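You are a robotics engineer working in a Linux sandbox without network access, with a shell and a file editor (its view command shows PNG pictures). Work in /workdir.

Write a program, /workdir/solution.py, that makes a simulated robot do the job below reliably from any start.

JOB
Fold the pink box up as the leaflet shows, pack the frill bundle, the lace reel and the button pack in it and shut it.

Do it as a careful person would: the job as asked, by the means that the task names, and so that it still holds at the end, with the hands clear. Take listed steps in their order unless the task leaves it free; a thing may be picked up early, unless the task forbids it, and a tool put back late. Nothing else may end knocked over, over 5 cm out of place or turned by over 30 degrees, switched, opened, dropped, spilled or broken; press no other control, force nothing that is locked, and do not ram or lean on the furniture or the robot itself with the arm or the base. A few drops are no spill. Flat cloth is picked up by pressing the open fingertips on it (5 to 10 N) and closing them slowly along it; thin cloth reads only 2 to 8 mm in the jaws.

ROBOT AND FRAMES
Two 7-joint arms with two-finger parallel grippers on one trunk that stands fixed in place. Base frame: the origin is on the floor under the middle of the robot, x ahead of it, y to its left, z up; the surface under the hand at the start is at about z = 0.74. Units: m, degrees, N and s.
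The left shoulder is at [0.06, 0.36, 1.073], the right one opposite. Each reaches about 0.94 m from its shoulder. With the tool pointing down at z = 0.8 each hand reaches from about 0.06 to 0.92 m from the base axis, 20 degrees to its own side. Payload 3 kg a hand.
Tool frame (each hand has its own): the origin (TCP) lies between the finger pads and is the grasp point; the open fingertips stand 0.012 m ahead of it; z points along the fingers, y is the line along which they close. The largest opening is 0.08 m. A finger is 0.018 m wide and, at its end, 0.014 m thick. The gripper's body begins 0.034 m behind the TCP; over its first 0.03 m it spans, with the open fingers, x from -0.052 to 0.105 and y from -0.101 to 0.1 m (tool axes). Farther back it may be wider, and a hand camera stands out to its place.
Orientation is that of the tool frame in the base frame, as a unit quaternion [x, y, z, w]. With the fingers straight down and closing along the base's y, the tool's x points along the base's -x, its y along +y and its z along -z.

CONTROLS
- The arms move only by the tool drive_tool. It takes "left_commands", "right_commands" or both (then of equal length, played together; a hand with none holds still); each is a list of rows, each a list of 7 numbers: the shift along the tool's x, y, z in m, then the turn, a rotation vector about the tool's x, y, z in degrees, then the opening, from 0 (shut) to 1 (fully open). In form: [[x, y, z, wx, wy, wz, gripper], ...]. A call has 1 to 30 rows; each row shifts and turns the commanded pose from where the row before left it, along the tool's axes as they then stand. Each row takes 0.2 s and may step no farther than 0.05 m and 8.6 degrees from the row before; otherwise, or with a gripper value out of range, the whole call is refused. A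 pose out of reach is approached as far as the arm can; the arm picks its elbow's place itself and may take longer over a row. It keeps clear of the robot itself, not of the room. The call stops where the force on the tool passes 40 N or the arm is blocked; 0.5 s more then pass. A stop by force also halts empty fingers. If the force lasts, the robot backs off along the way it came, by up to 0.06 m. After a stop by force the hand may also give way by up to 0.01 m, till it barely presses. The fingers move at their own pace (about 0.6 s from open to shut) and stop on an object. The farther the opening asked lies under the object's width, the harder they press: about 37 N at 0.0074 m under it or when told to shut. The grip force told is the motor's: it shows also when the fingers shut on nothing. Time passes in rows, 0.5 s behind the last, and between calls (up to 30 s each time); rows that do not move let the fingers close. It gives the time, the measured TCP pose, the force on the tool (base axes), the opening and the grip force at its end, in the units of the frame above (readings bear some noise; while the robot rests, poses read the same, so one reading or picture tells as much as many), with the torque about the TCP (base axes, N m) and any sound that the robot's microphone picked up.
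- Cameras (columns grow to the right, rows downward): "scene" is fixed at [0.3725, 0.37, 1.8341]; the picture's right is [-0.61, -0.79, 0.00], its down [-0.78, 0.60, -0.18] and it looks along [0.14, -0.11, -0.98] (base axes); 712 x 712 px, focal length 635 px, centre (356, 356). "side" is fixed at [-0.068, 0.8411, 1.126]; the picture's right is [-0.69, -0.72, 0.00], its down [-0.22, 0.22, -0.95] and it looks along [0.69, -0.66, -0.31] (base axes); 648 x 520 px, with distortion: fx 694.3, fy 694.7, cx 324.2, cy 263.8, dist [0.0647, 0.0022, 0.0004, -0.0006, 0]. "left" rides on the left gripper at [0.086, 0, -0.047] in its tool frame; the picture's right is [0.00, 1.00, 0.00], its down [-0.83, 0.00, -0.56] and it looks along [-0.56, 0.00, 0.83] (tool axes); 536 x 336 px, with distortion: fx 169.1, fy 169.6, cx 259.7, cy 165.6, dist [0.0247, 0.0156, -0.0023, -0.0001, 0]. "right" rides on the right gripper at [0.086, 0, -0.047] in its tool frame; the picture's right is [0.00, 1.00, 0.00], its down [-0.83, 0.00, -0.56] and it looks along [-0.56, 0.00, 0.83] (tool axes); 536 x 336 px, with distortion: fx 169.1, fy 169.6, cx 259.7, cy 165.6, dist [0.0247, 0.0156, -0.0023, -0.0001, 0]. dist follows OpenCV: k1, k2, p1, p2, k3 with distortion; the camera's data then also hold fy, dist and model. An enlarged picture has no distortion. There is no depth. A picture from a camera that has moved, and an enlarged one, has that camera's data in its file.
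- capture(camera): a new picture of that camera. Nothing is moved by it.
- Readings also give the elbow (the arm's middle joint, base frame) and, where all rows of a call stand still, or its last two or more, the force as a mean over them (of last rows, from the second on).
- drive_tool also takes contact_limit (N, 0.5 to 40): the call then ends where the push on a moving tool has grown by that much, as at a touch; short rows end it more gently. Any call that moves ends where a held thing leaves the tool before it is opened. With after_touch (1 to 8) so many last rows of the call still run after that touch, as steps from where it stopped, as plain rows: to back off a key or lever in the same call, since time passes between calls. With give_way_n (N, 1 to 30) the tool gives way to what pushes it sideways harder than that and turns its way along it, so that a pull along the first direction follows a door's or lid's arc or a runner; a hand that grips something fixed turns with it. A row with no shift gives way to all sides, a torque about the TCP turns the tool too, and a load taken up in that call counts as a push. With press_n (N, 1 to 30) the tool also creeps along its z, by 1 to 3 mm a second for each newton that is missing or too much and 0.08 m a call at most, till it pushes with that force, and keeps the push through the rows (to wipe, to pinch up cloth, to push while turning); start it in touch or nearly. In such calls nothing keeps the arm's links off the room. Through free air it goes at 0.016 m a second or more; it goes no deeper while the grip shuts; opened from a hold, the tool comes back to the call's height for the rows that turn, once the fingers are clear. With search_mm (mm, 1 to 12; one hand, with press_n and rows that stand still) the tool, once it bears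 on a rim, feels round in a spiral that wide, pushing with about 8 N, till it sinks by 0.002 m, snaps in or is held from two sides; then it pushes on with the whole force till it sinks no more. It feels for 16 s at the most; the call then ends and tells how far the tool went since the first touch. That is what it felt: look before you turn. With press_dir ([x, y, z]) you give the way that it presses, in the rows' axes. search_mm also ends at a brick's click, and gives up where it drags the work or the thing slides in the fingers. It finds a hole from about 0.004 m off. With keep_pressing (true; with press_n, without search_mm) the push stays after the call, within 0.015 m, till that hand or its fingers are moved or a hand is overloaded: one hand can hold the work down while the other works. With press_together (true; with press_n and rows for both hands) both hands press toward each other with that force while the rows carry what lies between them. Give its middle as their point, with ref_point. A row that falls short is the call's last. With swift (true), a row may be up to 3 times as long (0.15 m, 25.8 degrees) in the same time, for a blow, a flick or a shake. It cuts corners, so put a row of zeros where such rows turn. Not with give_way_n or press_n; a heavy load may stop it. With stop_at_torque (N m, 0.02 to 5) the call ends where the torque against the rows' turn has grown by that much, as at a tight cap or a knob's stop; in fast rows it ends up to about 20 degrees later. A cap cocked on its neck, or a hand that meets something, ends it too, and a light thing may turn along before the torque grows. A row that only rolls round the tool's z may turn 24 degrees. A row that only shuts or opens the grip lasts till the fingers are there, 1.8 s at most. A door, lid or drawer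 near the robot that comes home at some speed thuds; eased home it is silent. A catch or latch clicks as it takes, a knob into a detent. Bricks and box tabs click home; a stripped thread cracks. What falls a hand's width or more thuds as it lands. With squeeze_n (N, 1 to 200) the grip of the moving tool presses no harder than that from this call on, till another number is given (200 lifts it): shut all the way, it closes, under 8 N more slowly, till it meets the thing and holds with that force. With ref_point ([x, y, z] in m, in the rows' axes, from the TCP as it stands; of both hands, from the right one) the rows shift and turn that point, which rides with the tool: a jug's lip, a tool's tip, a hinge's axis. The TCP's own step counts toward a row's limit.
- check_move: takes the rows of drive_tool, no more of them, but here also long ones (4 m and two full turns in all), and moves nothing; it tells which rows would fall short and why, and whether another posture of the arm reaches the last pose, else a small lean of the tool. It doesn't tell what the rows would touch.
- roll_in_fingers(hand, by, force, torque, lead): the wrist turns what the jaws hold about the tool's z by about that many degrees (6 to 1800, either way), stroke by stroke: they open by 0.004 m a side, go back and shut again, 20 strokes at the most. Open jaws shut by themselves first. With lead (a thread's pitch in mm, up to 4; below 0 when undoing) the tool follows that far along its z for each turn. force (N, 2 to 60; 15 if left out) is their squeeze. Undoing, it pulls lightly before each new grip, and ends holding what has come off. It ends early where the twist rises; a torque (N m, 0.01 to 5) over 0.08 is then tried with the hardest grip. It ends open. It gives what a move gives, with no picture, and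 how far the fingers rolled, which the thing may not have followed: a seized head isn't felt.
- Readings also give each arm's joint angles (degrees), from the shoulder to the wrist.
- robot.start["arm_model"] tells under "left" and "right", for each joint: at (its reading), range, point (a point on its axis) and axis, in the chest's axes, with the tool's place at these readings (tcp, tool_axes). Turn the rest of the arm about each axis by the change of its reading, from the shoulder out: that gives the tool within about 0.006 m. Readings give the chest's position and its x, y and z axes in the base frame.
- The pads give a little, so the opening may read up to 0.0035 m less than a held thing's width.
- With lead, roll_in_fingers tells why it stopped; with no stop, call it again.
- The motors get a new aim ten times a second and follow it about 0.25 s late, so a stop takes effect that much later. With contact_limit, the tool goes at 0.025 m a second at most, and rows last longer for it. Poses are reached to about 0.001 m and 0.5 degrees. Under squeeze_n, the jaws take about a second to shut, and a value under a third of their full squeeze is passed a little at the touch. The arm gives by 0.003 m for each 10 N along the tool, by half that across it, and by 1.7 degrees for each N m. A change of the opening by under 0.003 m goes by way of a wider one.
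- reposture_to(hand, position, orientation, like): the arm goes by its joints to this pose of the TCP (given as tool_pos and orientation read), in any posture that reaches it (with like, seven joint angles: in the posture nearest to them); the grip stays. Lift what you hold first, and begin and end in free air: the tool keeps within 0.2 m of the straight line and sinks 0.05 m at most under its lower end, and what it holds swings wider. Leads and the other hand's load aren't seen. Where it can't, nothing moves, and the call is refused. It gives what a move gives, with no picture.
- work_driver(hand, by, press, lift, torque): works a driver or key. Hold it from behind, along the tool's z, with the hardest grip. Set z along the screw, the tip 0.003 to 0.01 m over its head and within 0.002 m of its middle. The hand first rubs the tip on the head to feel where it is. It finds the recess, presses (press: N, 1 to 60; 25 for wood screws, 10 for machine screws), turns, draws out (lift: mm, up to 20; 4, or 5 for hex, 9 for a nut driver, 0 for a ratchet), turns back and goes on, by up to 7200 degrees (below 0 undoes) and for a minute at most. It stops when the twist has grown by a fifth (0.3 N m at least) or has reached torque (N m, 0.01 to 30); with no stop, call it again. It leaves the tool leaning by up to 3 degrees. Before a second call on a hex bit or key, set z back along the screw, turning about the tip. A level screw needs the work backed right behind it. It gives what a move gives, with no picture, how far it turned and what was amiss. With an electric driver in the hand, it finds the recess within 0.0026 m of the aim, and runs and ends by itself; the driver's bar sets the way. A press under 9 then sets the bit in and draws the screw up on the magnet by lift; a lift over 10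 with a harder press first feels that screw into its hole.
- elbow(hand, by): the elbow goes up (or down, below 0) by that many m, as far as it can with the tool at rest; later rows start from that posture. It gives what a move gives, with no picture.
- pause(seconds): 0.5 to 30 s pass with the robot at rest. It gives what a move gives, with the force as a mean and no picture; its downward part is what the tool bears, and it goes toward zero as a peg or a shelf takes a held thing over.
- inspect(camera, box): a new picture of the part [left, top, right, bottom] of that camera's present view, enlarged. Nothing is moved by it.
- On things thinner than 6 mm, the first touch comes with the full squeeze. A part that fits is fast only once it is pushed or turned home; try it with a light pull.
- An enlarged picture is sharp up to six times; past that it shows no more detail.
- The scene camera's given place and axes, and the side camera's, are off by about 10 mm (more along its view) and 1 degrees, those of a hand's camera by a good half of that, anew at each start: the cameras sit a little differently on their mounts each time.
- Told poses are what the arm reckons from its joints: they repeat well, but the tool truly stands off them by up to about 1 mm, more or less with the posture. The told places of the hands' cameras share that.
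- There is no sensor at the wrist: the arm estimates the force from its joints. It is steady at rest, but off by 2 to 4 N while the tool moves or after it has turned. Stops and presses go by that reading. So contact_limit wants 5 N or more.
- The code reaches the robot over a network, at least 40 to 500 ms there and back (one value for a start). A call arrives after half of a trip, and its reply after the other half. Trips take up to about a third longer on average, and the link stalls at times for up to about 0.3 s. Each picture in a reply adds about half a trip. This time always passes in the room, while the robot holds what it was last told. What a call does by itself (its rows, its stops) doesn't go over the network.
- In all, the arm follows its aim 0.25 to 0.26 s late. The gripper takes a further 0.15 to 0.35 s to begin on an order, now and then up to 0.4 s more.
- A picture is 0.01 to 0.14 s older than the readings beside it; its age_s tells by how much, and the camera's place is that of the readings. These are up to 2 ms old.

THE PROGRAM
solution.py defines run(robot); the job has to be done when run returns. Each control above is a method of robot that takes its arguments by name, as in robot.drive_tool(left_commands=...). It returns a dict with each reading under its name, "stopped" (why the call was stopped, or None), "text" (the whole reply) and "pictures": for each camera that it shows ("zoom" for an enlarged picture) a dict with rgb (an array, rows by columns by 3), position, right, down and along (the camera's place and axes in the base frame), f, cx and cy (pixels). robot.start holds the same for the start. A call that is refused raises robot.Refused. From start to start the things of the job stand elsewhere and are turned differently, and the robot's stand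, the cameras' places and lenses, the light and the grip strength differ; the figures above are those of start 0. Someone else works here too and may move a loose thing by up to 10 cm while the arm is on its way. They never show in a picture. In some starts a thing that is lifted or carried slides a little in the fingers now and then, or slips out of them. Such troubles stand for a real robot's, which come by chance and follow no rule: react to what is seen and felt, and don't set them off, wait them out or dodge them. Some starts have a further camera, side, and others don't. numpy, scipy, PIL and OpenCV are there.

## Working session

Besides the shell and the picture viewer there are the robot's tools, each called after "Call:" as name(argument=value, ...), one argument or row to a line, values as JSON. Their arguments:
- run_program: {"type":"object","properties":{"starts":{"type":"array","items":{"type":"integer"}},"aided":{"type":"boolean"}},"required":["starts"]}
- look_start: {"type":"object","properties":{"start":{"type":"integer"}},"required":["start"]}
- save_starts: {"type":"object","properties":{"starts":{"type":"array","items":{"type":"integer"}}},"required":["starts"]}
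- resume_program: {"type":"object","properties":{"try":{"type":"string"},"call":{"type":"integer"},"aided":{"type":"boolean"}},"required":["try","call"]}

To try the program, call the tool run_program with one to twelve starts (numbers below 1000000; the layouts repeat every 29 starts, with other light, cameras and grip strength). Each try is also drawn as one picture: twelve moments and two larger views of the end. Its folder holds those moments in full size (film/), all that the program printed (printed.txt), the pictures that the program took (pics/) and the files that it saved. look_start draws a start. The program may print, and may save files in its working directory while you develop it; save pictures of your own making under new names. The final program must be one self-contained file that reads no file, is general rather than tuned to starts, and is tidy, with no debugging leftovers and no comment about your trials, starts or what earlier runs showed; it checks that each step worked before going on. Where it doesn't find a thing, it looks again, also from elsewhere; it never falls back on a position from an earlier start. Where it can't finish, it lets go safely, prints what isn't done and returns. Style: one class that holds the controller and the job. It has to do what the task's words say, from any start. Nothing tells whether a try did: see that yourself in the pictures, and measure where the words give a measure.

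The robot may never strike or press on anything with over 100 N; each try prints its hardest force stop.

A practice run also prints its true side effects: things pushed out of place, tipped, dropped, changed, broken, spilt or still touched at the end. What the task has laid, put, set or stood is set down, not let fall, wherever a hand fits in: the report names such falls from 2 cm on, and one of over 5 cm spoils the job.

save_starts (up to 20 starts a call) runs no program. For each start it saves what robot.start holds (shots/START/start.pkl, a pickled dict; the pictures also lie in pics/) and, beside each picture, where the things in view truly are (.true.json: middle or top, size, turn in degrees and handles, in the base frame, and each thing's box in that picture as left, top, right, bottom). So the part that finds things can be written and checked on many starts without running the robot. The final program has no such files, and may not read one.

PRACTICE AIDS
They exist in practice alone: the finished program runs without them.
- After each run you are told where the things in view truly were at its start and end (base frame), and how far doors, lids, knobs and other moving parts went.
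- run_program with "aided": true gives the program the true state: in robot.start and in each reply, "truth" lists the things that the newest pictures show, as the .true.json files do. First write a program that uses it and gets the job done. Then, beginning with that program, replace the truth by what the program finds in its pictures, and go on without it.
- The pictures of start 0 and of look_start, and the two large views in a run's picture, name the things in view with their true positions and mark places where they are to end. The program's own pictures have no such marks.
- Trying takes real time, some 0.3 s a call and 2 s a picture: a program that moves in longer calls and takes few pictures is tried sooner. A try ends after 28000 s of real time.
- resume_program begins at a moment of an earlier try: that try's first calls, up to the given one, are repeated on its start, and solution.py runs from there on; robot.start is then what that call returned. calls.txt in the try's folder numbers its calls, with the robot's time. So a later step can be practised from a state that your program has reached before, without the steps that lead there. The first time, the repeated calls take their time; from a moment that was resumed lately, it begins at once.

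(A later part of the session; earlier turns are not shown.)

Call:
run_program(
  starts=[87,88,89,90,91,92,93,94,95,96,97,98],
  aided=true,
)

```text
start 87: the program ran to its end; ended at 1038 s after 573 calls; force stops 0; side effects: none; picture: runs/123_start87/film.png
truly, at the start (base frame, m): pink box middle [0.589, 0.255, 0.741], turned 166.0 degrees; frill bundle middle [0.508, 0.54, 0.75], turned -177.0 degrees; pink box inside top [0.589, 0.254, 0.743], turned 166.0 degrees; lace reel middle [0.629, -0.276, 0.75], turned -14.0 degrees; button pack middle [0.641, -0.136, 0.75], turned -23.0 degrees; pink box right front ear middle [0.491, 0.391, 0.741], turned to -0.0 degrees (shut 90.0, open 0.0); pink box lid flap middle [0.513, -0.045, 0.741], turned to 0.0 degrees (shut 90.0, open 0.0); pink box front wall middle [0.616, 0.36, 0.741], turned to -0.0 degrees (shut 90.0, open 0.0); pink box wall top middle [0.623, 0.389, 0.741], turned to -0.0 degrees (shut 90.0, open 0.0); pink box right side middle [0.465, 0.287, 0.741], turned to 0.0 degrees (shut 90.0, open 0.0); pink box inner wall middle [0.63, 0.418, 0.741], turned to -0.0 degrees (shut 90.0, open 0.0); pink box lid middle [0.537, 0.051, 0.741], turned to 0.0 degrees (shut 90.0, open 0.0); pink box right lid wing middle [0.423, 0.076, 0.741], turned to 0.0 degrees (shut 90.0, open 0.0); pink box left lid wing middle [0.65, 0.018, 0.741], turned to 0.0 degrees (shut 90.0, open 0.0); pink box right back ear middle [0.439, 0.183, 0.741], turned to 0.0 degrees (shut 90.0, open 0.0); pink box left front ear middle [0.74, 0.328, 0.741], turned to -0.0 degrees (shut 90.0, open 0.0)
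truly, at the end (base frame, m): pink box middle [0.481, -0.14, 0.741], turned -90.0 degrees; frill bundle middle [0.475, -0.093, 0.753], turned 85.0 degrees; pink box inside top [0.483, -0.14, 0.743], turned -90.0 degrees; lace reel middle [0.569, -0.38, 0.75], turned -14.0 degrees; button pack middle [0.458, -0.372, 0.75], turned 0.0 degrees; pink box wall top middle [0.403, -0.14, 0.795], turned to 82.4 degrees (shut 90.0, open 0.0); pink box inner wall middle [0.407, -0.14, 0.769], turned to 96.7 degrees (shut 90.0, open 0.0); pink box front wall middle [0.4, -0.14, 0.768], turned to 89.5 degrees (shut 90.0, open 0.0); pink box left side middle [0.482, -0.038, 0.768], turned to 89.7 degrees (shut 90.0, open 0.0); pink box left front ear middle [0.403, -0.067, 0.768], turned to 89.6 degrees (shut 90.0, open 0.0); pink box left back ear middle [0.562, -0.068, 0.768], turned to 85.5 degrees (shut 90.0, open 0.0); pink box right front ear middle [0.402, -0.212, 0.769], turned to 89.6 degrees (shut 90.0, open 0.0); pink box right side middle [0.481, -0.242, 0.768], turned to 88.8 degrees (shut 90.0, open 0.0); pink box right back ear middle [0.562, -0.214, 0.769], turned to 84.2 degrees (shut 90.0, open 0.0); pink box back wall middle [0.585, -0.141, 0.757], turned to 35.2 degrees (shut 90.0, open 0.0); pink box lid middle [0.67, -0.142, 0.815], turned to -1.3 degrees (shut 90.0, open 0.0)
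truly, parts that move: pink box right front ear turns from 90 (shut) to 0 (open) degrees: -0 at the start, -22.5 to 142.7 on the way, 89.6 at the end; pink box lid flap turns from 90 (shut) to 0 (open) degrees: 0 at the start, -0.6 to 107.7 on the way, 61.9 at the end; pink box front wall turns from 90 (shut) to 0 (open) degrees: -0 at the start, -0 to 90.5 on the way, 89.5 at the end; pink box wall top turns from 90 (shut) to 0 (open) degrees: -0 at the start, -0 to 98.2 on the way, 82.4 at the end; pink box right side turns from 90 (shut) to 0 (open) degrees: 0 at the start, -0.2 to 146 on the way, 88.8 at the end; pink box inner wall turns from 90 (shut) to 0 (open) degrees: -0 at the start, -0 to 109.7 on the way, 96.7 at the end; pink box lid turns from 90 (shut) to 0 (open) degrees: 0 at the start, -1.8 to 10.6 on the way, -1.3 at the end; pink box right lid wing turns from 90 (shut) to 0 (open) degrees: 0 at the start, -0.1 to 145.7 on the way, 85.3 at the end
0; 1;  l? l? b? b?2; 3; 4; 5; 6; 7; 8; 9; 10; 11; 12; 13; 14; 15; 16; 17; Trying again, as dropped 2.
Nothing was put back, as the frill bundle slipped from the fingers.
f(-85,-16,48)t63 f(-84,-17,48)t63 f(-56,-18,32)t28  f?Trying again, as the box is not where it was.
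f(-48,-9,13)t0 f(-47,-10,13)t0 Trying again, as the box is not where it was.
f(-48,-8,13)t0 Trying again, as the box is not where it was.
f(-47,-7,13)t0 f(-48,-8,13)t0 f(-48,-7,13)t0   frill z121 e[-0.8 12.8  3. ]
  frill z121 e[ 0.9 11.5 -1.6]
FAILED the box is not where it was
t 1037.8 calls 573 90 eNb=84 |0,-1 y-0 t0

start 88: the program ran to its end; ended at 1176 s after 608 calls; force stops 0; side effects: none; picture: runs/123_start88/film.png
truly, at the start (base frame, m): pink box middle [0.589, 0.149, 0.741], turned 172.0 degrees; frill bundle middle [0.434, 0.408, 0.75], turned 158.0 degrees; pink box inside top [0.589, 0.147, 0.743], turned 172.0 degrees; lace reel middle [0.454, -0.421, 0.75], turned -168.0 degrees; button pack middle [0.606, -0.362, 0.75], turned -61.0 degrees; pink box right front ear middle [0.479, 0.274, 0.741], turned to -0.0 degrees (shut 90.0, open 0.0); pink box front wall middle [0.605, 0.256, 0.741], turned to -0.0 degrees (shut 90.0, open 0.0); pink box wall top middle [0.61, 0.286, 0.741], turned to -0.0 degrees (shut 90.0, open 0.0); pink box right side middle [0.463, 0.168, 0.741], turned to 0.0 degrees (shut 90.0, open 0.0); pink box inner wall middle [0.614, 0.315, 0.741], turned to -0.0 degrees (shut 90.0, open 0.0); pink box lid flap middle [0.544, -0.157, 0.741], turned to 0.0 degrees (shut 90.0, open 0.0); pink box left front ear middle [0.732, 0.237, 0.741], turned to -0.0 degrees (shut 90.0, open 0.0); pink box right back ear middle [0.447, 0.061, 0.741], turned to 0.0 degrees (shut 90.0, open 0.0); pink box back wall middle [0.574, 0.042, 0.741], turned to -0.0 degrees (shut 90.0, open 0.0); pink box lid middle [0.558, -0.06, 0.741], turned to 0.0 degrees (shut 90.0, open 0.0); pink box left side middle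 [0.716, 0.13, 0.741], turned to 0.0 degrees (shut 90.0, open 0.0)
truly, at the end (base frame, m): pink box middle [0.48, 0.141, 0.741], turned -89.0 degrees; frill bundle middle [0.465, 0.174, 0.753], turned 93.0 degrees; pink box inside top [0.482, 0.141, 0.743], turned -89.0 degrees; lace reel middle [0.526, 0.101, 0.753], turned 170.0 degrees; button pack middle [0.512, 0.055, 0.763], turned -180.0 degrees; pink box wall top middle [0.402, 0.14, 0.795], turned to 81.0 degrees (shut 90.0, open 0.0); pink box left front ear middle [0.401, 0.212, 0.768], turned to 89.6 degrees (shut 90.0, open 0.0); pink box left side middle [0.478, 0.243, 0.768], turned to 89.7 degrees (shut 90.0, open 0.0); pink box inner wall middle [0.406, 0.14, 0.769], turned to 98.1 degrees (shut 90.0, open 0.0); pink box front wall middle [0.398, 0.14, 0.768], turned to 89.5 degrees (shut 90.0, open 0.0); pink box left lid wing middle [0.654, 0.242, 0.837], turned to 88.4 degrees (shut 90.0, open 0.0); pink box left back ear middle [0.559, 0.215, 0.768], turned to 85.3 degrees (shut 90.0, open 0.0); pink box right front ear middle [0.403, 0.067, 0.769], turned to 89.6 degrees (shut 90.0, open 0.0); pink box lid flap middle [0.721, 0.145, 0.888], turned to 61.8 degrees (shut 90.0, open 0.0); pink box lid middle [0.666, 0.144, 0.819], turned to 4.1 degrees (shut 90.0, open 0.0); pink box back wall middle [0.584, 0.143, 0.757], turned to 34.4 degrees (shut 90.0, open 0.0)
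truly, parts that move: pink box right front ear turns from 90 (shut) to 0 (open) degrees: -0 at the start, -20.8 to 144.5 on the way, 89.6 at the end; pink box front wall turns from 90 (shut) to 0 (open) degrees: -0 at the start, -0 to 90.5 on the way, 89.5 at the end; pink box wall top turns from 90 (shut) to 0 (open) degrees: -0 at the start, -0 to 98.2 on the way, 81 at the end; pink box right side turns from 90 (shut) to 0 (open) degrees: 0 at the start, -0.2 to 145.4 on the way, 88.8 at the end; pink box inner wall turns from 90 (shut) to 0 (open) degrees: -0 at the start, -0 to 109.7 on the way, 98.1 at the end; pink box lid flap turns from 90 (shut) to 0 (open) degrees: 0 at the start, -2 to 107.4 on the way, 61.8 at the end; pink box left front ear turns from 90 (shut) to 0 (open) degrees: -0 at the start, -27.9 to 143.5 on the way, 89.6 at the end; pink box right back ear turns from 90 (shut) to 0 (open) degrees: 0 at the start, -21 to 140.2 on the way, 84 at the end
0; 1; 2; 3; 4; 5; 6; 7; 8; 9; 10; 11; 12; 13; 14; 15; 16; 17; Trying again, as dropped 96.
Nothing was put back, as the frill bundle slipped from the fingers.
f(-32,-17,13)t0 f(-34,-15,13)t0 18; Trying again, as dropped -12.
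Nothing was put back, as the lace reel slipped from the fingers.
l(176,40,10)t180 l(246,30,10)t180   STOP 457: F(-281,-21,190) F(0,-2,2) g79.8 L(-35,43,80) F(0,2,-1) g0.0 fw=90 wt=81 iw=98 bw=35 lid=4 fl=62 sF=90 wF=88 eFf=90 eFb=85 sN=89 wN=84 eNf=90 eNb=84 |-1,-1 y0 t0
    []
Trying again, as stopped in row 12 (right hand): the held thing left the tool; the commanded pose is now the measured one.
Nothing was put back, as the lace reel slipped from the fingers.
l(47,43,13)t180 19; Trying again, as dropped 1.
Nothing was put back, as the button pack slipped from the fingers.
b(102,28,64)t1 b(103,30,64)t1 b(86,29,23)t90  b? b? b? b? b?Trying again, as the button pack was not found.
 b? b? b? b? b?Trying again, as the button pack was not found.
b(86,28,23)t90  b? b? b? b? b?Trying again, as the button pack was not found.
 b? b? b? b? b?FAILED the button pack was not found
t 1175.5 calls 608  |-0,-3 y0 t0

start 89: the program ran to its end; ended at 1079 s after 584 calls; force stops 0; side effects: none; picture: runs/123_start89/film.png
truly, at the start (base frame, m): pink box middle [0.623, 0.076, 0.741], turned -167.0 degrees; frill bundle middle [0.584, 0.382, 0.75], turned -86.0 degrees; pink box inside top [0.623, 0.074, 0.743], turned -167.0 degrees; lace reel middle [0.452, -0.215, 0.75], turned 50.0 degrees; button pack middle [0.633, -0.432, 0.75], turned -31.0 degrees; pink box inner wall middle [0.584, 0.239, 0.741], turned to -0.0 degrees (shut 90.0, open 0.0); pink box wall top middle [0.591, 0.21, 0.741], turned to -0.0 degrees (shut 90.0, open 0.0); pink box front wall middle [0.598, 0.181, 0.741], turned to -0.0 degrees (shut 90.0, open 0.0); pink box right lid wing middle [0.558, -0.16, 0.741], turned to 0.0 degrees (shut 90.0, open 0.0); pink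 box right front ear middle [0.474, 0.151, 0.741], turned to -0.0 degrees (shut 90.0, open 0.0); pink box left front ear middle [0.723, 0.21, 0.741], turned to -0.0 degrees (shut 90.0, open 0.0); pink box lid flap middle [0.694, -0.226, 0.741], turned to 0.0 degrees (shut 90.0, open 0.0); pink box lid middle [0.672, -0.13, 0.741], turned to 0.0 degrees (shut 90.0, open 0.0); pink box right back ear middle [0.523, -0.058, 0.741], turned to 0.0 degrees (shut 90.0, open 0.0); pink box right side middle [0.498, 0.046, 0.741], turned to 0.0 degrees (shut 90.0, open 0.0); pink box back wall middle [0.648, -0.03, 0.741], turned to -0.0 degrees (shut 90.0, open 0.0)
truly, at the end (base frame, m): pink box middle [0.521, 0.033, 0.741], turned -180.0 degrees; frill bundle middle [0.566, 0.051, 0.753], turned -180.0 degrees; pink box inside top [0.521, 0.031, 0.743], turned -180.0 degrees; lace reel middle [0.559, -0.011, 0.753], turned -137.0 degrees; button pack middle [0.472, 0.001, 0.753], turned -90.0 degrees; pink box wall top middle [0.521, 0.112, 0.795], turned to 80.8 degrees (shut 90.0, open 0.0); pink box lid flap middle [0.521, 0.103, 0.776], turned to 88.4 degrees (shut 90.0, open 0.0); pink box front wall middle [0.521, 0.115, 0.768], turned to 89.5 degrees (shut 90.0, open 0.0); pink box inner wall middle [0.521, 0.108, 0.77], turned to 98.3 degrees (shut 90.0, open 0.0); pink box right front ear middle [0.448, 0.111, 0.768], turned to 89.6 degrees (shut 90.0, open 0.0); pink box left front ear middle [0.593, 0.112, 0.768], turned to 89.6 degrees (shut 90.0, open 0.0); pink box lid middle [0.521, 0.026, 0.796], turned to 91.2 degrees (shut 90.0, open 0.0); pink box right lid wing middle [0.423, 0.029, 0.776], turned to 87.9 degrees (shut 90.0, open 0.0); pink box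 left lid wing middle [0.619, 0.03, 0.776], turned to 88.0 degrees (shut 90.0, open 0.0); pink box right side middle [0.419, 0.033, 0.768], turned to 89.2 degrees (shut 90.0, open 0.0); pink box left side middle [0.623, 0.034, 0.768], turned to 89.4 degrees (shut 90.0, open 0.0)
truly, parts that move: pink box inner wall turns from 90 (shut) to 0 (open) degrees: -0 at the start, -0 to 109.7 on the way, 98.3 at the end; pink box wall top turns from 90 (shut) to 0 (open) degrees: -0 at the start, -0 to 98.1 on the way, 80.8 at the end; pink box front wall turns from 90 (shut) to 0 (open) degrees: -0 at the start, -0 to 90.5 on the way, 89.5 at the end; pink box right lid wing turns from 90 (shut) to 0 (open) degrees: 0 at the start, -0.3 to 146.2 on the way, 87.9 at the end; pink box right front ear turns from 90 (shut) to 0 (open) degrees: -0 at the start, -21.6 to 143.2 on the way, 89.6 at the end; pink box left front ear turns from 90 (shut) to 0 (open) degrees: -0 at the start, -25.9 to 144.5 on the way, 89.6 at the end; pink box lid flap turns from 90 (shut) to 0 (open) degrees: 0 at the start, 0 to 109.8 on the way, 88.4 at the end; pink box lid turns from 90 (shut) to 0 (open) degrees: 0 at the start, -1.8 to 91.2 on the way, 91.2 at the end
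0; 1; 2; 3; 4; 5; 6; 7; 8; 9; 10; 11; 12; 13; 14; 15; 16; 17; Trying again, as the fingers shut at 0 mm.
Trying again, as dropped 52.
Nothing was put back, as the frill bundle slipped from the fingers.
f(-49,-17,13)t0 f(-48,-17,13)t0 f(-49,-17,13)t0 18; Trying again, as dropped -15.
Nothing was put back, as the lace reel slipped from the fingers.
l(177,40,10)t180 l(248,28,10)t180 l(248,29,10)t180 l(-36,43,13)t180 19; Trying again, as dropped 71.
Nothing was put back, as the button pack slipped from the fingers.
b(50,30,13)t0 b(49,30,13)t0 b(49,29,13)t0 20; t 1079.2 calls 584 =90 eNb=89 |0,1 y-0 t0

start 90: the program ran to its end; ended at 1258 s after 663 calls; force stops 1, the hardest at 40 N; side effects: none; picture: runs/123_start90/film.png
truly, at the start (base frame, m): pink box middle [0.549, 0.117, 0.741], turned 178.0 degrees; frill bundle middle [0.517, 0.48, 0.75], turned 144.0 degrees; pink box inside top [0.549, 0.116, 0.743], turned 178.0 degrees; lace reel middle [0.446, -0.406, 0.75], turned 121.0 degrees; button pack middle [0.524, -0.303, 0.75], turned 101.0 degrees; pink box wall top middle [0.553, 0.255, 0.741], turned to -0.0 degrees (shut 90.0, open 0.0); pink box inner wall middle [0.554, 0.285, 0.741], turned to -0.0 degrees (shut 90.0, open 0.0); pink box front wall middle [0.552, 0.226, 0.741], turned to -0.0 degrees (shut 90.0, open 0.0); pink box right front ear middle [0.424, 0.229, 0.741], turned to -0.0 degrees (shut 90.0, open 0.0); pink box left front ear middle [0.68, 0.221, 0.741], turned to -0.0 degrees (shut 90.0, open 0.0); pink box right side middle [0.421, 0.121, 0.741], turned to 0.0 degrees (shut 90.0, open 0.0); pink box left side middle [0.677, 0.113, 0.741], turned to 0.0 degrees (shut 90.0, open 0.0); pink box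 lid flap middle [0.54, -0.192, 0.741], turned to 0.0 degrees (shut 90.0, open 0.0); pink box back wall middle [0.546, 0.009, 0.741], turned to -0.0 degrees (shut 90.0, open 0.0); pink box left lid wing middle [0.66, -0.101, 0.741], turned to 0.0 degrees (shut 90.0, open 0.0); yellow t-shirt middle [0.722, -0.444, 0.748], its own corners (two of the hem, then the upper outer ends) [[0.788, -0.323, 0.742], [0.781, -0.325, 0.756], [0.859, -0.425, 0.749], [0.868, -0.435, 0.75]], the middle of its top edge [0.626, -0.347, 0.763], 32% lying open
truly, at the end (base frame, m): pink box middle [0.479, 0.035, 0.741], turned -180.0 degrees; frill bundle middle [0.514, 0.055, 0.753], turned 1.0 degrees; pink box inside top [0.479, 0.034, 0.743], turned -180.0 degrees; lace reel middle [0.426, -0.007, 0.753], turned 153.0 degrees; button pack middle [0.415, 0.003, 0.773], turned -89.0 degrees; pink box wall top middle [0.479, 0.114, 0.795], turned to 81.5 degrees (shut 90.0, open 0.0); pink box front wall middle [0.479, 0.117, 0.768], turned to 89.5 degrees (shut 90.0, open 0.0); pink box inner wall middle [0.479, 0.11, 0.769], turned to 97.6 degrees (shut 90.0, open 0.0); pink box lid flap middle [0.479, 0.106, 0.771], turned to 89.4 degrees (shut 90.0, open 0.0); pink box left front ear middle [0.551, 0.114, 0.768], turned to 89.6 degrees (shut 90.0, open 0.0); pink box right front ear middle [0.406, 0.114, 0.768], turned to 89.6 degrees (shut 90.0, open 0.0); pink box lid middle [0.479, 0.03, 0.794], turned to 90.8 degrees (shut 90.0, open 0.0); pink box left lid wing middle [0.576, 0.034, 0.773], turned to 88.0 degrees (shut 90.0, open 0.0); pink box right lid wing middle [0.381, 0.033, 0.773], turned to 88.0 degrees (shut 90.0, open 0.0); pink box left side middle [0.581,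 0.036, 0.768], turned to 89.3 degrees (shut 90.0, open 0.0); pink box right side middle [0.377, 0.035, 0.768], turned to 89.3 degrees (shut 90.0, open 0.0)
truly, parts that move: pink box wall top turns from 90 (shut) to 0 (open) degrees: -0 at the start, -0 to 97.9 on the way, 81.5 at the end; pink box inner wall turns from 90 (shut) to 0 (open) degrees: -0 at the start, -0 to 104 on the way, 97.6 at the end; pink box front wall turns from 90 (shut) to 0 (open) degrees: -0 at the start, -0 to 90.5 on the way, 89.5 at the end; pink box right front ear turns from 90 (shut) to 0 (open) degrees: -0 at the start, -17.9 to 142.1 on the way, 89.6 at the end; pink box left front ear turns from 90 (shut) to 0 (open) degrees: -0 at the start, -27.1 to 144.4 on the way, 89.6 at the end; pink box right side turns from 90 (shut) to 0 (open) degrees: 0 at the start, 0 to 144.3 on the way, 89.3 at the end; pink box left side turns from 90 (shut) to 0 (open) degrees: 0 at the start, 0 to 146.1 on the way, 89.3 at the end; pink box lid flap turns from 90 (shut) to 0 (open) degrees: 0 at the start, -0.1 to 112.4 on the way, 89.4 at the end
0; 1; 2; 3; 4; 5; 6; 7; 8; 9; 10; Trying again, as the inner wall's tabs did not hold.
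11; 12; 13; 14; 15; 16; 17; Trying again, as dropped 94.
Nothing was put back, as the frill bundle slipped from the fingers.
f(-34,-16,13)t0   frill z121 e[ 0.3 17.9 -0.2]
f(-33,-17,13)t0 18; Trying again, as dropped 2.
Nothing was put back, as the lace reel slipped from the fingers.
l(91,42,29)t90 l(91,40,29)t90 l(55,39,13)t180 l(54,40,13)t180 19;   STOP 486: F(-282,-19,190) F(0,1,2) g79.7 L(91,29,80) F(-1,0,-2) g0.9 fw=90 wt=81 iw=98 bw=37 fl=62 sF=90 wF=87 eFf=90 eFb=86 sN=89 wN=86 eNf=90 eNb=84 |-1,-4 y0 t0
    []
Trying again, as stopped in row 7 (right hand): the held thing left the tool; the commanded pose is now the measured one.
Nothing was put back, as the button pack slipped from the fingers.
  STOP 525: F(-282,-20,190) F(0,0,-1) g80.0 L(198,28,43) F(0,1,-0) g0.0  |-1,-3 y-0 t0
    []
Trying again, as stopped in row 1 (right hand): the held thing left the tool; the commanded pose is now the measured one.
Nothing was put back, as the button pack slipped from the fingers.
Trying again, as the button pack met something as it was lowered.
Nothing was put back, as the button pack met something as it was lowered.
 b?  butto z120 e[ 9.5 -5.3  1. ]
  butto z121 e[ 7.4 -8.6  1.1]
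  butto z121 e[ 7.4 -6.6 -0.2]
  butto z120 e[ 6.8 -8.6  0.8]
20;   STOP 616: F(-1,-85,55) F(-1,-3,2) g69.4 L(-11,59,121) F(0,2,-1) g67.6 bw=90 lid=34 eFb=90 eNb=90 |1,-1 y0 t0
    []
Trying again, as stopped in row 7 (left hand): the force on the tool passed its limit at 40 N (the readings are from after the stop); the commanded pose is now the measured one.
t 1257.8 calls 663 id=91 fl=89 |0,1 y0 t0

start 91: the program ran to its end; ended at 1152 s after 547 calls; force stops 0; side effects: box lace was dropped, not set down; frill bundle was let fall 3 cm into its place; lace reel was let fall 5 cm into its place; picture: runs/123_start91/film.png
truly, at the start (base frame, m): pink box middle [0.536, 0.17, 0.741], turned 180.0 degrees; frill bundle middle [0.49, 0.57, 0.75], turned -129.0 degrees; pink box inside top [0.536, 0.168, 0.743], turned 180.0 degrees; lace reel middle [0.389, -0.344, 0.75], turned 78.0 degrees; button pack middle [0.488, -0.236, 0.75], turned 142.0 degrees; pink box wall top middle [0.536, 0.308, 0.741], turned to -0.0 degrees (shut 90.0, open 0.0); pink box inner wall middle [0.536, 0.338, 0.741], turned to -0.0 degrees (shut 90.0, open 0.0); pink box front wall middle [0.536, 0.278, 0.741], turned to -0.0 degrees (shut 90.0, open 0.0); pink box right front ear middle [0.408, 0.278, 0.741], turned to -0.0 degrees (shut 90.0, open 0.0); pink box left front ear middle [0.664, 0.277, 0.741], turned to -0.0 degrees (shut 90.0, open 0.0); pink box right side middle [0.408, 0.17, 0.741], turned to 0.0 degrees (shut 90.0, open 0.0); pink box left side middle [0.664, 0.17, 0.741], turned to 0.0 degrees (shut 90.0, open 0.0); pink box lid flap middle [0.535, -0.14, 0.741], turned to 0.0 degrees (shut 90.0, open 0.0); pink box left lid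 wing middle [0.653, -0.045, 0.741], turned to 0.0 degrees (shut 90.0, open 0.0); box leaflet middle [0.817, 0.024, 0.873], turned -90.0 degrees; pink box lid middle [0.536, -0.041, 0.741], turned to 0.0 degrees (shut 90.0, open 0.0)
truly, at the end (base frame, m): pink box middle [0.48, -0.002, 0.741], turned -90.0 degrees; frill bundle middle [0.46, 0.047, 0.753], turned 90.0 degrees; pink box inside top [0.482, -0.002, 0.743], turned -90.0 degrees; lace reel middle [0.523, -0.086, 0.769], turned 0.0 degrees; button pack middle [0.545, -0.395, 0.75], turned -90.0 degrees; pink box right side middle [0.48, -0.104, 0.768], turned to 88.8 degrees (shut 90.0, open 0.0); pink box left side middle [0.481, 0.1, 0.768], turned to 89.3 degrees (shut 90.0, open 0.0); pink box right front ear middle [0.402, -0.075, 0.769], turned to 89.6 degrees (shut 90.0, open 0.0); pink box left front ear middle [0.402, 0.071, 0.768], turned to 89.6 degrees (shut 90.0, open 0.0); pink box right lid wing middle [0.657, -0.101, 0.837], turned to 85.4 degrees (shut 90.0, open 0.0); pink box left lid wing middle [0.657, 0.095, 0.837], turned to 88.3 degrees (shut 90.0, open 0.0); pink box wall top middle [0.402, -0.002, 0.795], turned to 82.2 degrees (shut 90.0, open 0.0); pink box right back ear middle [0.561, -0.075, 0.769], turned to 84.5 degrees (shut 90.0, open 0.0); pink box left back ear middle [0.561, 0.07, 0.768], turned to 85.1 degrees (shut 90.0, open 0.0); pink box inner wall middle [0.406, -0.002, 0.769], turned to 96.9 degrees (shut 90.0, open 0.0); pink box front wall middle [0.399, -0.002, 0.768], turned to 89.5 degrees (shut 90.0, open 0.0)
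truly, parts that move: pink box wall top turns from 90 (shut) to 0 (open) degrees: -0 at the start, -0 to 98.2 on the way, 82.2 at the end; pink box inner wall turns from 90 (shut) to 0 (open) degrees: -0 at the start, -0 to 108 on the way, 96.9 at the end; pink box front wall turns from 90 (shut) to 0 (open) degrees: -0 at the start, -0 to 90.5 on the way, 89.5 at the end; pink box right front ear turns from 90 (shut) to 0 (open) degrees: -0 at the start, -22 to 142.5 on the way, 89.6 at the end; pink box left front ear turns from 90 (shut) to 0 (open) degrees: -0 at the start, -25.1 to 144.9 on the way, 89.6 at the end; pink box right side turns from 90 (shut) to 0 (open) degrees: 0 at the start, 0 to 145.8 on the way, 88.8 at the end; pink box left side turns from 90 (shut) to 0 (open) degrees: 0 at the start, 0 to 145.3 on the way, 89.3 at the end; pink box lid flap turns from 90 (shut) to 0 (open) degrees: 0 at the start, -0.5 to 107.1 on the way, 61.9 at the end
0; 1; 2; 3; 4; 5; 6; 7; 8; 9; 10; 11; 12; 13; 14; 15; 16; 17; Trying again, as dropped 4.
Nothing was put back, as the frill bundle slipped from the fingers.
f(-85,-17,49)t65 f(-85,-18,48)t64 f(-55,-22,32)t28  f?  settle 1 [0.4 2.5] [0.7 0.6]
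f(-54,-21,32)t28 18; Trying again, as dropped 7.
Nothing was put back, as the lace reel slipped from the fingers.
l(85,41,29)t90 l(85,42,29)t90  l? l? l? l? l?Trying again, as the lace reel was not found.
l(85,41,29)t90  l? l? l? l? l?Trying again, as the lace reel was not found.
 l? l? l? l? l?Trying again, as the lace reel was not found.
l(85,42,29)t90  l? l? l? l? l?FAILED the lace reel was not found
t 1152.2 calls 547 90 eNb=84 |1,-1 y-0 t0

start 92: the program ran to its end; ended at 1346 s after 606 calls; force stops 0; side effects: box lace was dropped, not set down; picture: runs/123_start92/film.png
truly, at the start (base frame, m): pink box middle [0.501, 0.164, 0.741], turned 175.0 degrees; frill bundle middle [0.463, 0.423, 0.75], turned -59.0 degrees; pink box inside top [0.501, 0.162, 0.743], turned 175.0 degrees; lace reel middle [0.442, -0.304, 0.75], turned 167.0 degrees; button pack middle [0.609, -0.188, 0.75], turned -98.0 degrees; pink box wall top middle [0.514, 0.302, 0.741], turned to -0.0 degrees (shut 90.0, open 0.0); pink box inner wall middle [0.517, 0.331, 0.741], turned to -0.0 degrees (shut 90.0, open 0.0); pink box front wall middle [0.511, 0.272, 0.741], turned to -0.0 degrees (shut 90.0, open 0.0); pink box left lid wing middle [0.599, -0.061, 0.741], turned to 0.0 degrees (shut 90.0, open 0.0); pink box left front ear middle [0.639, 0.259, 0.741], turned to -0.0 degrees (shut 90.0, open 0.0); pink box lid flap middle [0.473, -0.145, 0.741], turned to 0.0 degrees (shut 90.0, open 0.0); pink box lid middle [0.482, -0.046, 0.741], turned to 0.0 degrees (shut 90.0, open 0.0); pink box right front ear middle [0.384, 0.283, 0.741], turned to -0.0 degrees (shut 90.0, open 0.0); pink box left back ear middle [0.619, 0.045, 0.741], turned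 to 0.0 degrees (shut 90.0, open 0.0); pink box left side middle [0.629, 0.152, 0.741], turned to 0.0 degrees (shut 90.0, open 0.0); pink box right side middle [0.374, 0.176, 0.741], turned to 0.0 degrees (shut 90.0, open 0.0)
truly, at the end (base frame, m): pink box middle [0.48, 0.035, 0.741], turned -179.0 degrees; frill bundle middle [0.509, 0.05, 0.753], turned -179.0 degrees; pink box inside top [0.48, 0.033, 0.743], turned -179.0 degrees; lace reel middle [0.426, -0.012, 0.753], turned 100.0 degrees; button pack middle [0.436, -0.001, 0.773], turned 91.0 degrees; pink box wall top middle [0.479, 0.114, 0.795], turned to 81.4 degrees (shut 90.0, open 0.0); pink box front wall middle [0.479, 0.117, 0.768], turned to 89.5 degrees (shut 90.0, open 0.0); pink box inner wall middle [0.479, 0.11, 0.769], turned to 97.7 degrees (shut 90.0, open 0.0); pink box lid flap middle [0.479, 0.106, 0.771], turned to 89.5 degrees (shut 90.0, open 0.0); pink box left front ear middle [0.551, 0.115, 0.768], turned to 89.6 degrees (shut 90.0, open 0.0); pink box right front ear middle [0.407, 0.112, 0.768], turned to 89.6 degrees (shut 90.0, open 0.0); pink box lid middle [0.48, 0.03, 0.794], turned to 90.7 degrees (shut 90.0, open 0.0); pink box left lid wing middle [0.578, 0.035, 0.774], turned to 88.6 degrees (shut 90.0, open 0.0); pink box right lid wing middle [0.383, 0.031, 0.774], turned to 88.0 degrees (shut 90.0, open 0.0); pink box left side middle [0.582, 0.037, 0.768], turned to 89.5 degrees (shut 90.0, open 0.0); pink box right side middle [0.379, 0.033, 0.768], turned to 89.3 degrees (shut 90.0, open 0.0)
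truly, parts that move: pink box wall top turns from 90 (shut) to 0 (open) degrees: -0 at the start, -0 to 97.8 on the way, 81.4 at the end; pink box inner wall turns from 90 (shut) to 0 (open) degrees: -0 at the start, -0 to 109.2 on the way, 97.7 at the end; pink box front wall turns from 90 (shut) to 0 (open) degrees: -0 at the start, -0 to 90.5 on the way, 89.5 at the end; pink box left lid wing turns from 90 (shut) to 0 (open) degrees: 0 at the start, 0 to 150.6 on the way, 88.6 at the end; pink box left front ear turns from 90 (shut) to 0 (open) degrees: -0 at the start, -25.3 to 143.8 on the way, 89.6 at the end; pink box lid flap turns from 90 (shut) to 0 (open) degrees: 0 at the start, -0.4 to 113.2 on the way, 89.5 at the end; pink box lid turns from 90 (shut) to 0 (open) degrees: 0 at the start, -1.7 to 90.7 on the way, 90.7 at the end; pink box right front ear turns from 90 (shut) to 0 (open) degrees: -0 at the start, -17.8 to 143.9 on the way, 89.6 at the end
0; 1; 2; 3; 4; 5; 6; 7; 8; 9; 10; 11; 12; 13; 14; 15; 16; 17; Trying again, as dropped 16.
Nothing was put back, as the frill bundle slipped from the fingers.
f(-80,-13,44)t53 f(-79,-13,43)t52 f(-20,-13,13)t0   settle 2 [0.7 2.7] [0.8 0.5]
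f(-29,-14,13)t0 18; Trying again, as dropped 3.
Nothing was put back, as the lace reel slipped from the fingers.
l(56,44,13)t180 l(55,45,13)t180   settle 2 [0.4 2.2] [0.4 0.5]
19; Trying again, as dropped 42.
Nothing was put back, as the button pack slipped from the fingers.
b(60,33,33)t0 b(60,32,33)t0 b(45,32,33)t0   butto z120 e[ 7.1 -8.8 -0.7]
  butto z120 e[12.7  5.  -1.8]
  butto z120 e[10.2  2.8  1.8]
20; t 1344.9 calls 606 f=90 eNb=90 |2,1 y0 t0

start 93: the program ran to its end; ended at 1128 s after 526 calls; force stops 0; side effects: none; picture: runs/123_start93/film.png
truly, at the start (base frame, m): pink box middle [0.583, 0.063, 0.741], turned 159.0 degrees; frill bundle middle [0.505, 0.394, 0.75], turned -36.0 degrees; pink box inside top [0.582, 0.061, 0.743], turned 159.0 degrees; lace reel middle [0.683, -0.401, 0.75], turned -22.0 degrees; button pack middle [0.737, -0.233, 0.75], turned -60.0 degrees; pink box left lid wing middle [0.617, -0.179, 0.741], turned to 0.0 degrees (shut 90.0, open 0.0); pink box lid flap middle [0.473, -0.227, 0.741], turned to 0.0 degrees (shut 90.0, open 0.0); pink box lid middle [0.508, -0.135, 0.741], turned to 0.0 degrees (shut 90.0, open 0.0); pink box right front ear middle [0.501, 0.209, 0.741], turned to -0.0 degrees (shut 90.0, open 0.0); pink box front wall middle [0.621, 0.164, 0.741], turned to -0.0 degrees (shut 90.0, open 0.0); pink box wall top middle [0.631, 0.192, 0.741], turned to -0.0 degrees (shut 90.0, open 0.0); pink box inner wall middle [0.642, 0.22, 0.741], turned to -0.0 degrees (shut 90.0, open 0.0); pink box right side middle [0.463, 0.108, 0.741], turned to 0.0 degrees (shut 90.0, open 0.0); pink box left back ear middle [0.664, -0.083, 0.741], turned to 0.0 degrees (shut 90.0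, open 0.0); pink box back wall middle [0.544, -0.038, 0.741], turned to -0.0 degrees (shut 90.0, open 0.0); pink box right lid wing middle [0.397, -0.096, 0.741], turned to 0.0 degrees (shut 90.0, open 0.0)
truly, at the end (base frame, m): pink box middle [0.515, -0.139, 0.741], turned -87.0 degrees; frill bundle middle [0.5, -0.092, 0.753], turned -90.0 degrees; pink box inside top [0.516, -0.139, 0.743], turned -87.0 degrees; lace reel middle [0.683, -0.401, 0.75], turned -22.0 degrees; button pack middle [0.59, -0.397, 0.75], turned -90.0 degrees; pink box wall top middle [0.436, -0.144, 0.795], turned to 80.4 degrees (shut 90.0, open 0.0); pink box inner wall middle [0.44, -0.144, 0.77], turned to 98.7 degrees (shut 90.0, open 0.0); pink box front wall middle [0.433, -0.144, 0.768], turned to 89.5 degrees (shut 90.0, open 0.0); pink box left front ear middle [0.432, -0.072, 0.768], turned to 89.6 degrees (shut 90.0, open 0.0); pink box right front ear middle [0.441, -0.216, 0.769], turned to 89.6 degrees (shut 90.0, open 0.0); pink box left side middle [0.508, -0.038, 0.768], turned to 89.8 degrees (shut 90.0, open 0.0); pink box right side middle [0.521, -0.241, 0.768], turned to 88.7 degrees (shut 90.0, open 0.0); pink box left back ear middle [0.59, -0.062, 0.768], turned to 85.6 degrees (shut 90.0, open 0.0); pink box right back ear middle [0.6, -0.207, 0.769], turned to 84.2 degrees (shut 90.0, open 0.0); pink box back wall middle [0.617, -0.133, 0.757], turned to 36.0 degrees (shut 90.0, open 0.0); pink box lid middle [0.702, -0.128, 0.817], turned to -1.1 degrees (shut 90.0, open 0.0)
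truly, parts that move: pink box left lid wing turns from 90 (shut) to 0 (open) degrees: 0 at the start, -0.1 to 151.9 on the way, 89.3 at the end; pink box lid flap turns from 90 (shut) to 0 (open) degrees: 0 at the start, -0.6 to 107.3 on the way, 62 at the end; pink box lid turns from 90 (shut) to 0 (open) degrees: 0 at the start, -2 to 10.1 on the way, -1.1 at the end; pink box right front ear turns from 90 (shut) to 0 (open) degrees: -0 at the start, -21.9 to 142.8 on the way, 89.6 at the end; pink box front wall turns from 90 (shut) to 0 (open) degrees: -0 at the start, -0 to 90.5 on the way, 89.5 at the end; pink box wall top turns from 90 (shut) to 0 (open) degrees: -0 at the start, -0 to 98.3 on the way, 80.4 at the end; pink box inner wall turns from 90 (shut) to 0 (open) degrees: -0 at the start, -0 to 110.7 on the way, 98.7 at the end; pink box right side turns from 90 (shut) to 0 (open) degrees: 0 at the start, -1.2 to 145.8 on the way, 88.7 at the end
0; 1; 2; 3; 4; 5; 6; 7; 8; 9; 10; 11; 12; 13; 14; 15; 16; 17; Trying again, as dropped 45.
Nothing was put back, as the frill bundle slipped from the fingers.
f(-49,-19,13)t0 f(-49,-18,13)t0 Trying again, as the box is not where it was.
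f(-49,-9,13)t0 f(-49,-8,13)t0 f(-48,-8,13)t0 Trying again, as the box is not where it was.
f(-48,-12,13)t0 Trying again, as the box is not where it was.
f(-49,-10,13)t0 f(-48,-12,13)t0 f(-48,-11,13)t0 FAILED the box is not where it was
t 1127.9 calls 526 0 eNb=84 |-1,-2 y-0 t0

start 94: the program ran to its end; ended at 1041 s after 596 calls; force stops 0; side effects: box lace was dropped, not set down; lace reel was let fall 5 cm into its place; picture: runs/123_start94/film.png
truly, at the start (base frame, m): pink box middle [0.57, 0.013, 0.741], turned -178.0 degrees; frill bundle middle [0.475, 0.329, 0.75], turned -22.0 degrees; pink box inside top [0.57, 0.012, 0.743], turned -178.0 degrees; lace reel middle [0.471, -0.384, 0.75], turned 48.0 degrees; button pack middle [0.427, -0.512, 0.75], turned 110.0 degrees; pink box right front ear middle [0.439, 0.117, 0.741], turned to -0.0 degrees (shut 90.0, open 0.0); pink box right side middle [0.442, 0.01, 0.741], turned to 0.0 degrees (shut 90.0, open 0.0); pink box lid flap middle [0.579, -0.296, 0.741], turned to 0.0 degrees (shut 90.0, open 0.0); pink box front wall middle [0.567, 0.122, 0.741], turned to -0.0 degrees (shut 90.0, open 0.0); pink box wall top middle [0.566, 0.151, 0.741], turned to -0.0 degrees (shut 90.0, open 0.0); pink box right lid wing middle [0.459, -0.205, 0.741], turned to 0.0 degrees (shut 90.0, open 0.0); pink box inner wall middle [0.565, 0.181, 0.741], turned to -0.0 degrees (shut 90.0, open 0.0); pink box lid middle [0.576, -0.198, 0.741], turned to 0.0 degrees (shut 90.0, open 0.0); pink box right back ear middle [0.445, -0.098, 0.741], turned to 0.0 degrees (shut 90.0, open 0.0); pink box back wall middle [0.573, -0.095, 0.741], turned to -0.0 degrees (shut 90.0, open 0.0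); pink box left front ear middle [0.695, 0.125, 0.741], turned to -0.0 degrees (shut 90.0, open 0.0)
truly, at the end (base frame, m): pink box middle [0.481, 0.073, 0.741], turned -89.0 degrees; frill bundle middle [0.469, 0.096, 0.753], turned -89.0 degrees; pink box inside top [0.483, 0.073, 0.743], turned -89.0 degrees; lace reel middle [0.526, 0.026, 0.753], turned -45.0 degrees; button pack middle [0.505, -0.008, 0.763], turned -7.0 degrees; pink box left side middle [0.479, 0.175, 0.768], turned to 89.6 degrees (shut 90.0, open 0.0); pink box left front ear middle [0.401, 0.144, 0.768], turned to 89.6 degrees (shut 90.0, open 0.0); pink box wall top middle [0.403, 0.071, 0.795], turned to 80.3 degrees (shut 90.0, open 0.0); pink box left lid wing middle [0.657, 0.174, 0.836], turned to 89.4 degrees (shut 90.0, open 0.0); pink box inner wall middle [0.406, 0.072, 0.77], turned to 98.8 degrees (shut 90.0, open 0.0); pink box left back ear middle [0.56, 0.147, 0.768], turned to 85.5 degrees (shut 90.0, open 0.0); pink box front wall middle [0.399, 0.071, 0.768], turned to 89.5 degrees (shut 90.0, open 0.0); pink box right side middle [0.483, -0.029, 0.768], turned to 88.7 degrees (shut 90.0, open 0.0); pink box right front ear middle [0.404, -0.001, 0.769], turned to 89.6 degrees (shut 90.0, open 0.0); pink box lid middle [0.668, 0.077, 0.817], turned to -0.9 degrees (shut 90.0, open 0.0); pink box back wall middle [0.584, 0.075, 0.757], turned to 36.4 degrees (shut 90.0, open 0.0)
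truly, parts that move: pink box right front ear turns from 90 (shut) to 0 (open) degrees: -0 at the start, -21.2 to 142.6 on the way, 89.6 at the end; pink box right side turns from 90 (shut) to 0 (open) degrees: 0 at the start, -0.2 to 145.5 on the way, 88.7 at the end; pink box lid flap turns from 90 (shut) to 0 (open) degrees: 0 at the start, -0.5 to 107.7 on the way, 61.9 at the end; pink box front wall turns from 90 (shut) to 0 (open) degrees: -0 at the start, -0 to 90.5 on the way, 89.5 at the end; pink box wall top turns from 90 (shut) to 0 (open) degrees: -0 at the start, -0 to 98.4 on the way, 80.3 at the end; pink box right lid wing turns from 90 (shut) to 0 (open) degrees: 0 at the start, -0.1 to 146 on the way, 85.4 at the end; pink box inner wall turns from 90 (shut) to 0 (open) degrees: -0 at the start, -0 to 109.3 on the way, 98.8 at the end; pink box lid turns from 90 (shut) to 0 (open) degrees: 0 at the start, -1.8 to 10.1 on the way, -0.9 at the end
0; 1; 2; 3; 4; 5; 6; 7; 8; 9; 10; 11; 12; 13; 14; 15; 16; 17; Trying again, as dropped 8.
Nothing was put back, as the frill bundle slipped from the fingers.
f(-82,-13,45)t55 f(-81,-14,44)t55 f(-23,-12,13)t0 f(-22,-13,13)t0 18; Trying again, as dropped 7.
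Nothing was put back, as the lace reel slipped from the fingers.
l(84,44,29)t90 l(84,42,29)t90 l(49,43,13)t180 19; Trying again, as dropped 0.
Nothing was put back, as the button pack slipped from the fingers.
b(103,28,64)t1 b(81,20,23)t90  b? b? b? b? b?Trying again, as the button pack was not found.
b(81,21,23)t90  b? b? b? b? b?Trying again, as the button pack was not found.
 b? b? b? b? b?Trying again, as the button pack was not found.
b(82,21,23)t90  b? b? b? b? b?FAILED the button pack was not found
t 1040.6 calls 596 =90 eNb=84 |0,-2 y0 t0

start 95: the program ran to its end; ended at 1344 s after 656 calls; force stops 5, the hardest at 49 N; side effects: none; picture: runs/123_start95/film.png
truly, at the start (base frame, m): pink box middle [0.456, 0.122, 0.741], turned -170.0 degrees; frill bundle middle [0.571, 0.399, 0.75], turned 8.0 degrees; pink box inside top [0.456, 0.12, 0.743], turned -170.0 degrees; lace reel middle [0.532, -0.314, 0.75], turned 151.0 degrees; button pack middle [0.334, -0.263, 0.75], turned 169.0 degrees; pink box left front ear middle [0.564, 0.25, 0.741], turned to -0.0 degrees (shut 90.0, open 0.0); yellow t-shirt middle [0.672, -0.394, 0.748], its own corners (two of the hem, then the upper outer ends) [[0.738, -0.273, 0.742], [0.731, -0.275, 0.756], [0.809, -0.375, 0.749], [0.818, -0.385, 0.75]], the middle of its top edge [0.576, -0.297, 0.763], 32% lying open; pink box front wall middle [0.438, 0.229, 0.741], turned to -0.0 degrees (shut 90.0, open 0.0); pink box wall top middle [0.433, 0.258, 0.741], turned to -0.0 degrees (shut 90.0, open 0.0); pink box left side middle [0.582, 0.143, 0.741], turned to 0.0 degrees (shut 90.0, open 0.0); pink box inner wall middle [0.428, 0.287, 0.741], turned to -0.0 degrees (shut 90.0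, open 0.0); pink box lid flap middle [0.508, -0.183, 0.741], turned to 0.0 degrees (shut 90.0, open 0.0); pink box left lid wing middle [0.608, -0.07, 0.741], turned to 0.0 degrees (shut 90.0, open 0.0); box leaflet middle [0.775, 0.105, 0.873], turned -82.0 degrees; pink box lid middle [0.491, -0.086, 0.741], turned to 0.0 degrees (shut 90.0, open 0.0); pink box left back ear middle [0.6, 0.037, 0.741], turned to 0.0 degrees (shut 90.0, open 0.0)
truly, at the end (base frame, m): pink box middle [0.46, 0.031, 0.741], turned -178.0 degrees; frill bundle middle [0.483, 0.051, 0.753], turned -176.0 degrees; pink box inside top [0.46, 0.03, 0.743], turned -178.0 degrees; lace reel middle [0.429, -0.015, 0.753], turned 147.0 degrees; button pack middle [0.381, 0.008, 0.753], turned 92.0 degrees; pink box lid flap middle [0.457, 0.099, 0.806], turned to 92.9 degrees (shut 90.0, open 0.0); pink box wall top middle [0.457, 0.11, 0.795], turned to 80.5 degrees (shut 90.0, open 0.0); pink box front wall middle [0.457, 0.113, 0.768], turned to 89.5 degrees (shut 90.0, open 0.0); pink box inner wall middle [0.457, 0.106, 0.77], turned to 98.6 degrees (shut 90.0, open 0.0); pink box left front ear middle [0.529, 0.112, 0.768], turned to 89.6 degrees (shut 90.0, open 0.0); pink box right front ear middle [0.384, 0.107, 0.769], turned to 89.6 degrees (shut 90.0, open 0.0); pink box lid middle [0.46, 0.021, 0.811], turned to 80.7 degrees (shut 90.0, open 0.0); pink box left lid wing middle [0.557, 0.032, 0.792], turned to 87.9 degrees (shut 90.0, open 0.0); pink box right lid wing middle [0.362, 0.026, 0.792], turned to 87.5 degrees (shut 90.0, open 0.0); pink box left side middle [0.561, 0.035, 0.768], turned to 89.5 degrees (shut 90.0, open 0.0); pink box right side middle [0.358,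 0.028, 0.768], turned to 88.7 degrees (shut 90.0, open 0.0)
truly, parts that move: pink box left front ear turns from 90 (shut) to 0 (open) degrees: -0 at the start, -26.6 to 145.5 on the way, 89.6 at the end; pink box front wall turns from 90 (shut) to 0 (open) degrees: -0 at the start, -0 to 90.5 on the way, 89.5 at the end; pink box wall top turns from 90 (shut) to 0 (open) degrees: -0 at the start, -0 to 98.2 on the way, 80.5 at the end; pink box left side turns from 90 (shut) to 0 (open) degrees: 0 at the start, 0 to 145.9 on the way, 89.5 at the end; pink box inner wall turns from 90 (shut) to 0 (open) degrees: -0 at the start, -0 to 109.2 on the way, 98.6 at the end; pink box lid flap turns from 90 (shut) to 0 (open) degrees: 0 at the start, -0.1 to 112.6 on the way, 92.9 at the end; pink box left lid wing turns from 90 (shut) to 0 (open) degrees: 0 at the start, -0.1 to 149.8 on the way, 87.9 at the end; pink box lid turns from 90 (shut) to 0 (open) degrees: 0 at the start, -2 to 81.2 on the way, 80.7 at the end
0; 1; 2; 3; 4; 5; 6; 7; 8; 9; 10; 11; 12; 13; 14; 15; 16; 17; Trying again, as dropped 30.
Nothing was put back, as the frill bundle slipped from the fingers.
f(-69,-16,39)t41 f(-68,-17,39)t41 f(-24,-18,13)t0 18; Trying again, as dropped 7.
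Nothing was put back, as the lace reel slipped from the fingers.
l(86,44,29)t90 l(87,42,29)t90 l(50,43,13)t180 l(51,44,13)t180 19; Trying again, as dropped 9.
Nothing was put back, as the button pack slipped from the fingers.
b(85,21,38)t73 b(82,17,35)t61  b?  butto z121 e[15.7 -6.1 -6.5]
  butto z121 e[15.9 -5.5 -6.4]
  butto z121 e[ 9.  -5.7 -5.7]
b(82,18,35)t60 20;   strayed 601 left [ 0.  -1.2  9.6] [-0.   0.1 -0.1]
  STOP 602: F(-1,-54,91) F(1,2,6) g69.6 L(-12,58,60) F(-1,-1,-0) g68.4 fw=90 wt=80 iw=99 bw=90 lid=78 fl=97 sF=90 wF=88 eFf=90 eFb=90 sN=89 wN=87 eNf=90 eNb=90 |-2,-5 y0 t0
    []
Trying again, as stopped in row 3 (left hand): the force on the tool passed its limit at 45 N (the readings are from after the stop); the commanded pose is now the measured one.
  strayed 625 left [ 1.3 -0.4 11.5] [ 0.   0.1 -0.2]
  STOP 626: F(-3,-55,93) F(1,4,8) g69.3 L(-13,56,61) F(1,-1,0) g67.5  |-2,3 y0 t0
    []
Trying again, as stopped in row 3 (left hand): the force on the tool passed its limit at 49 N (the readings are from after the stop); the commanded pose is now the measured one.
  settle 2 [2.4 2.4] [0.6 0.6]
  strayed 635 left [ 1.   0.1 10.7] [ 0.   0.  -0.3]
  STOP 636: F(-2,-56,91) F(0,2,3) g69.9 L(6,333,230) F(2,-1,-8) g80.1 bw=86 lid=81 fl=93 |-0,5 y-0 t0
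    []
Trying again, as stopped in row 3 (left hand): the force on the tool passed its limit at 45 N (the readings are from after the stop); the commanded pose is now the measured one.
  STOP 643: F(0,-56,92) F(1,1,3) g69.9 L(0,322,230) F(0,0,-6) g80.1  |-0,4 y0 t0
    []
Trying again, as stopped in row 13 (left hand): the force on the tool passed its limit at 41 N (the readings are from after the stop); the commanded pose is now the measured one.
  strayed 652 left [ 0.9 -0.6 11.5] [-0.2  0.3 -0.2]
  STOP 653: F(-2,-55,93) F(-1,2,7) g69.6 L(1,325,230) F(1,0,-9) g80.1  |-1,-1 y0 t0
    []
FAILED stopped in row 2 (left hand): the force on the tool passed its limit at 45 N (the readings are from after the stop); the commanded pose is now the measured one
t 1344.1 calls 656  |-1,-1 y0 t0

start 96: the program ran to its end; ended at 1303 s after 635 calls; force stops 0; side effects: box buttons was dropped, not set down; picture: runs/123_start96/film.png
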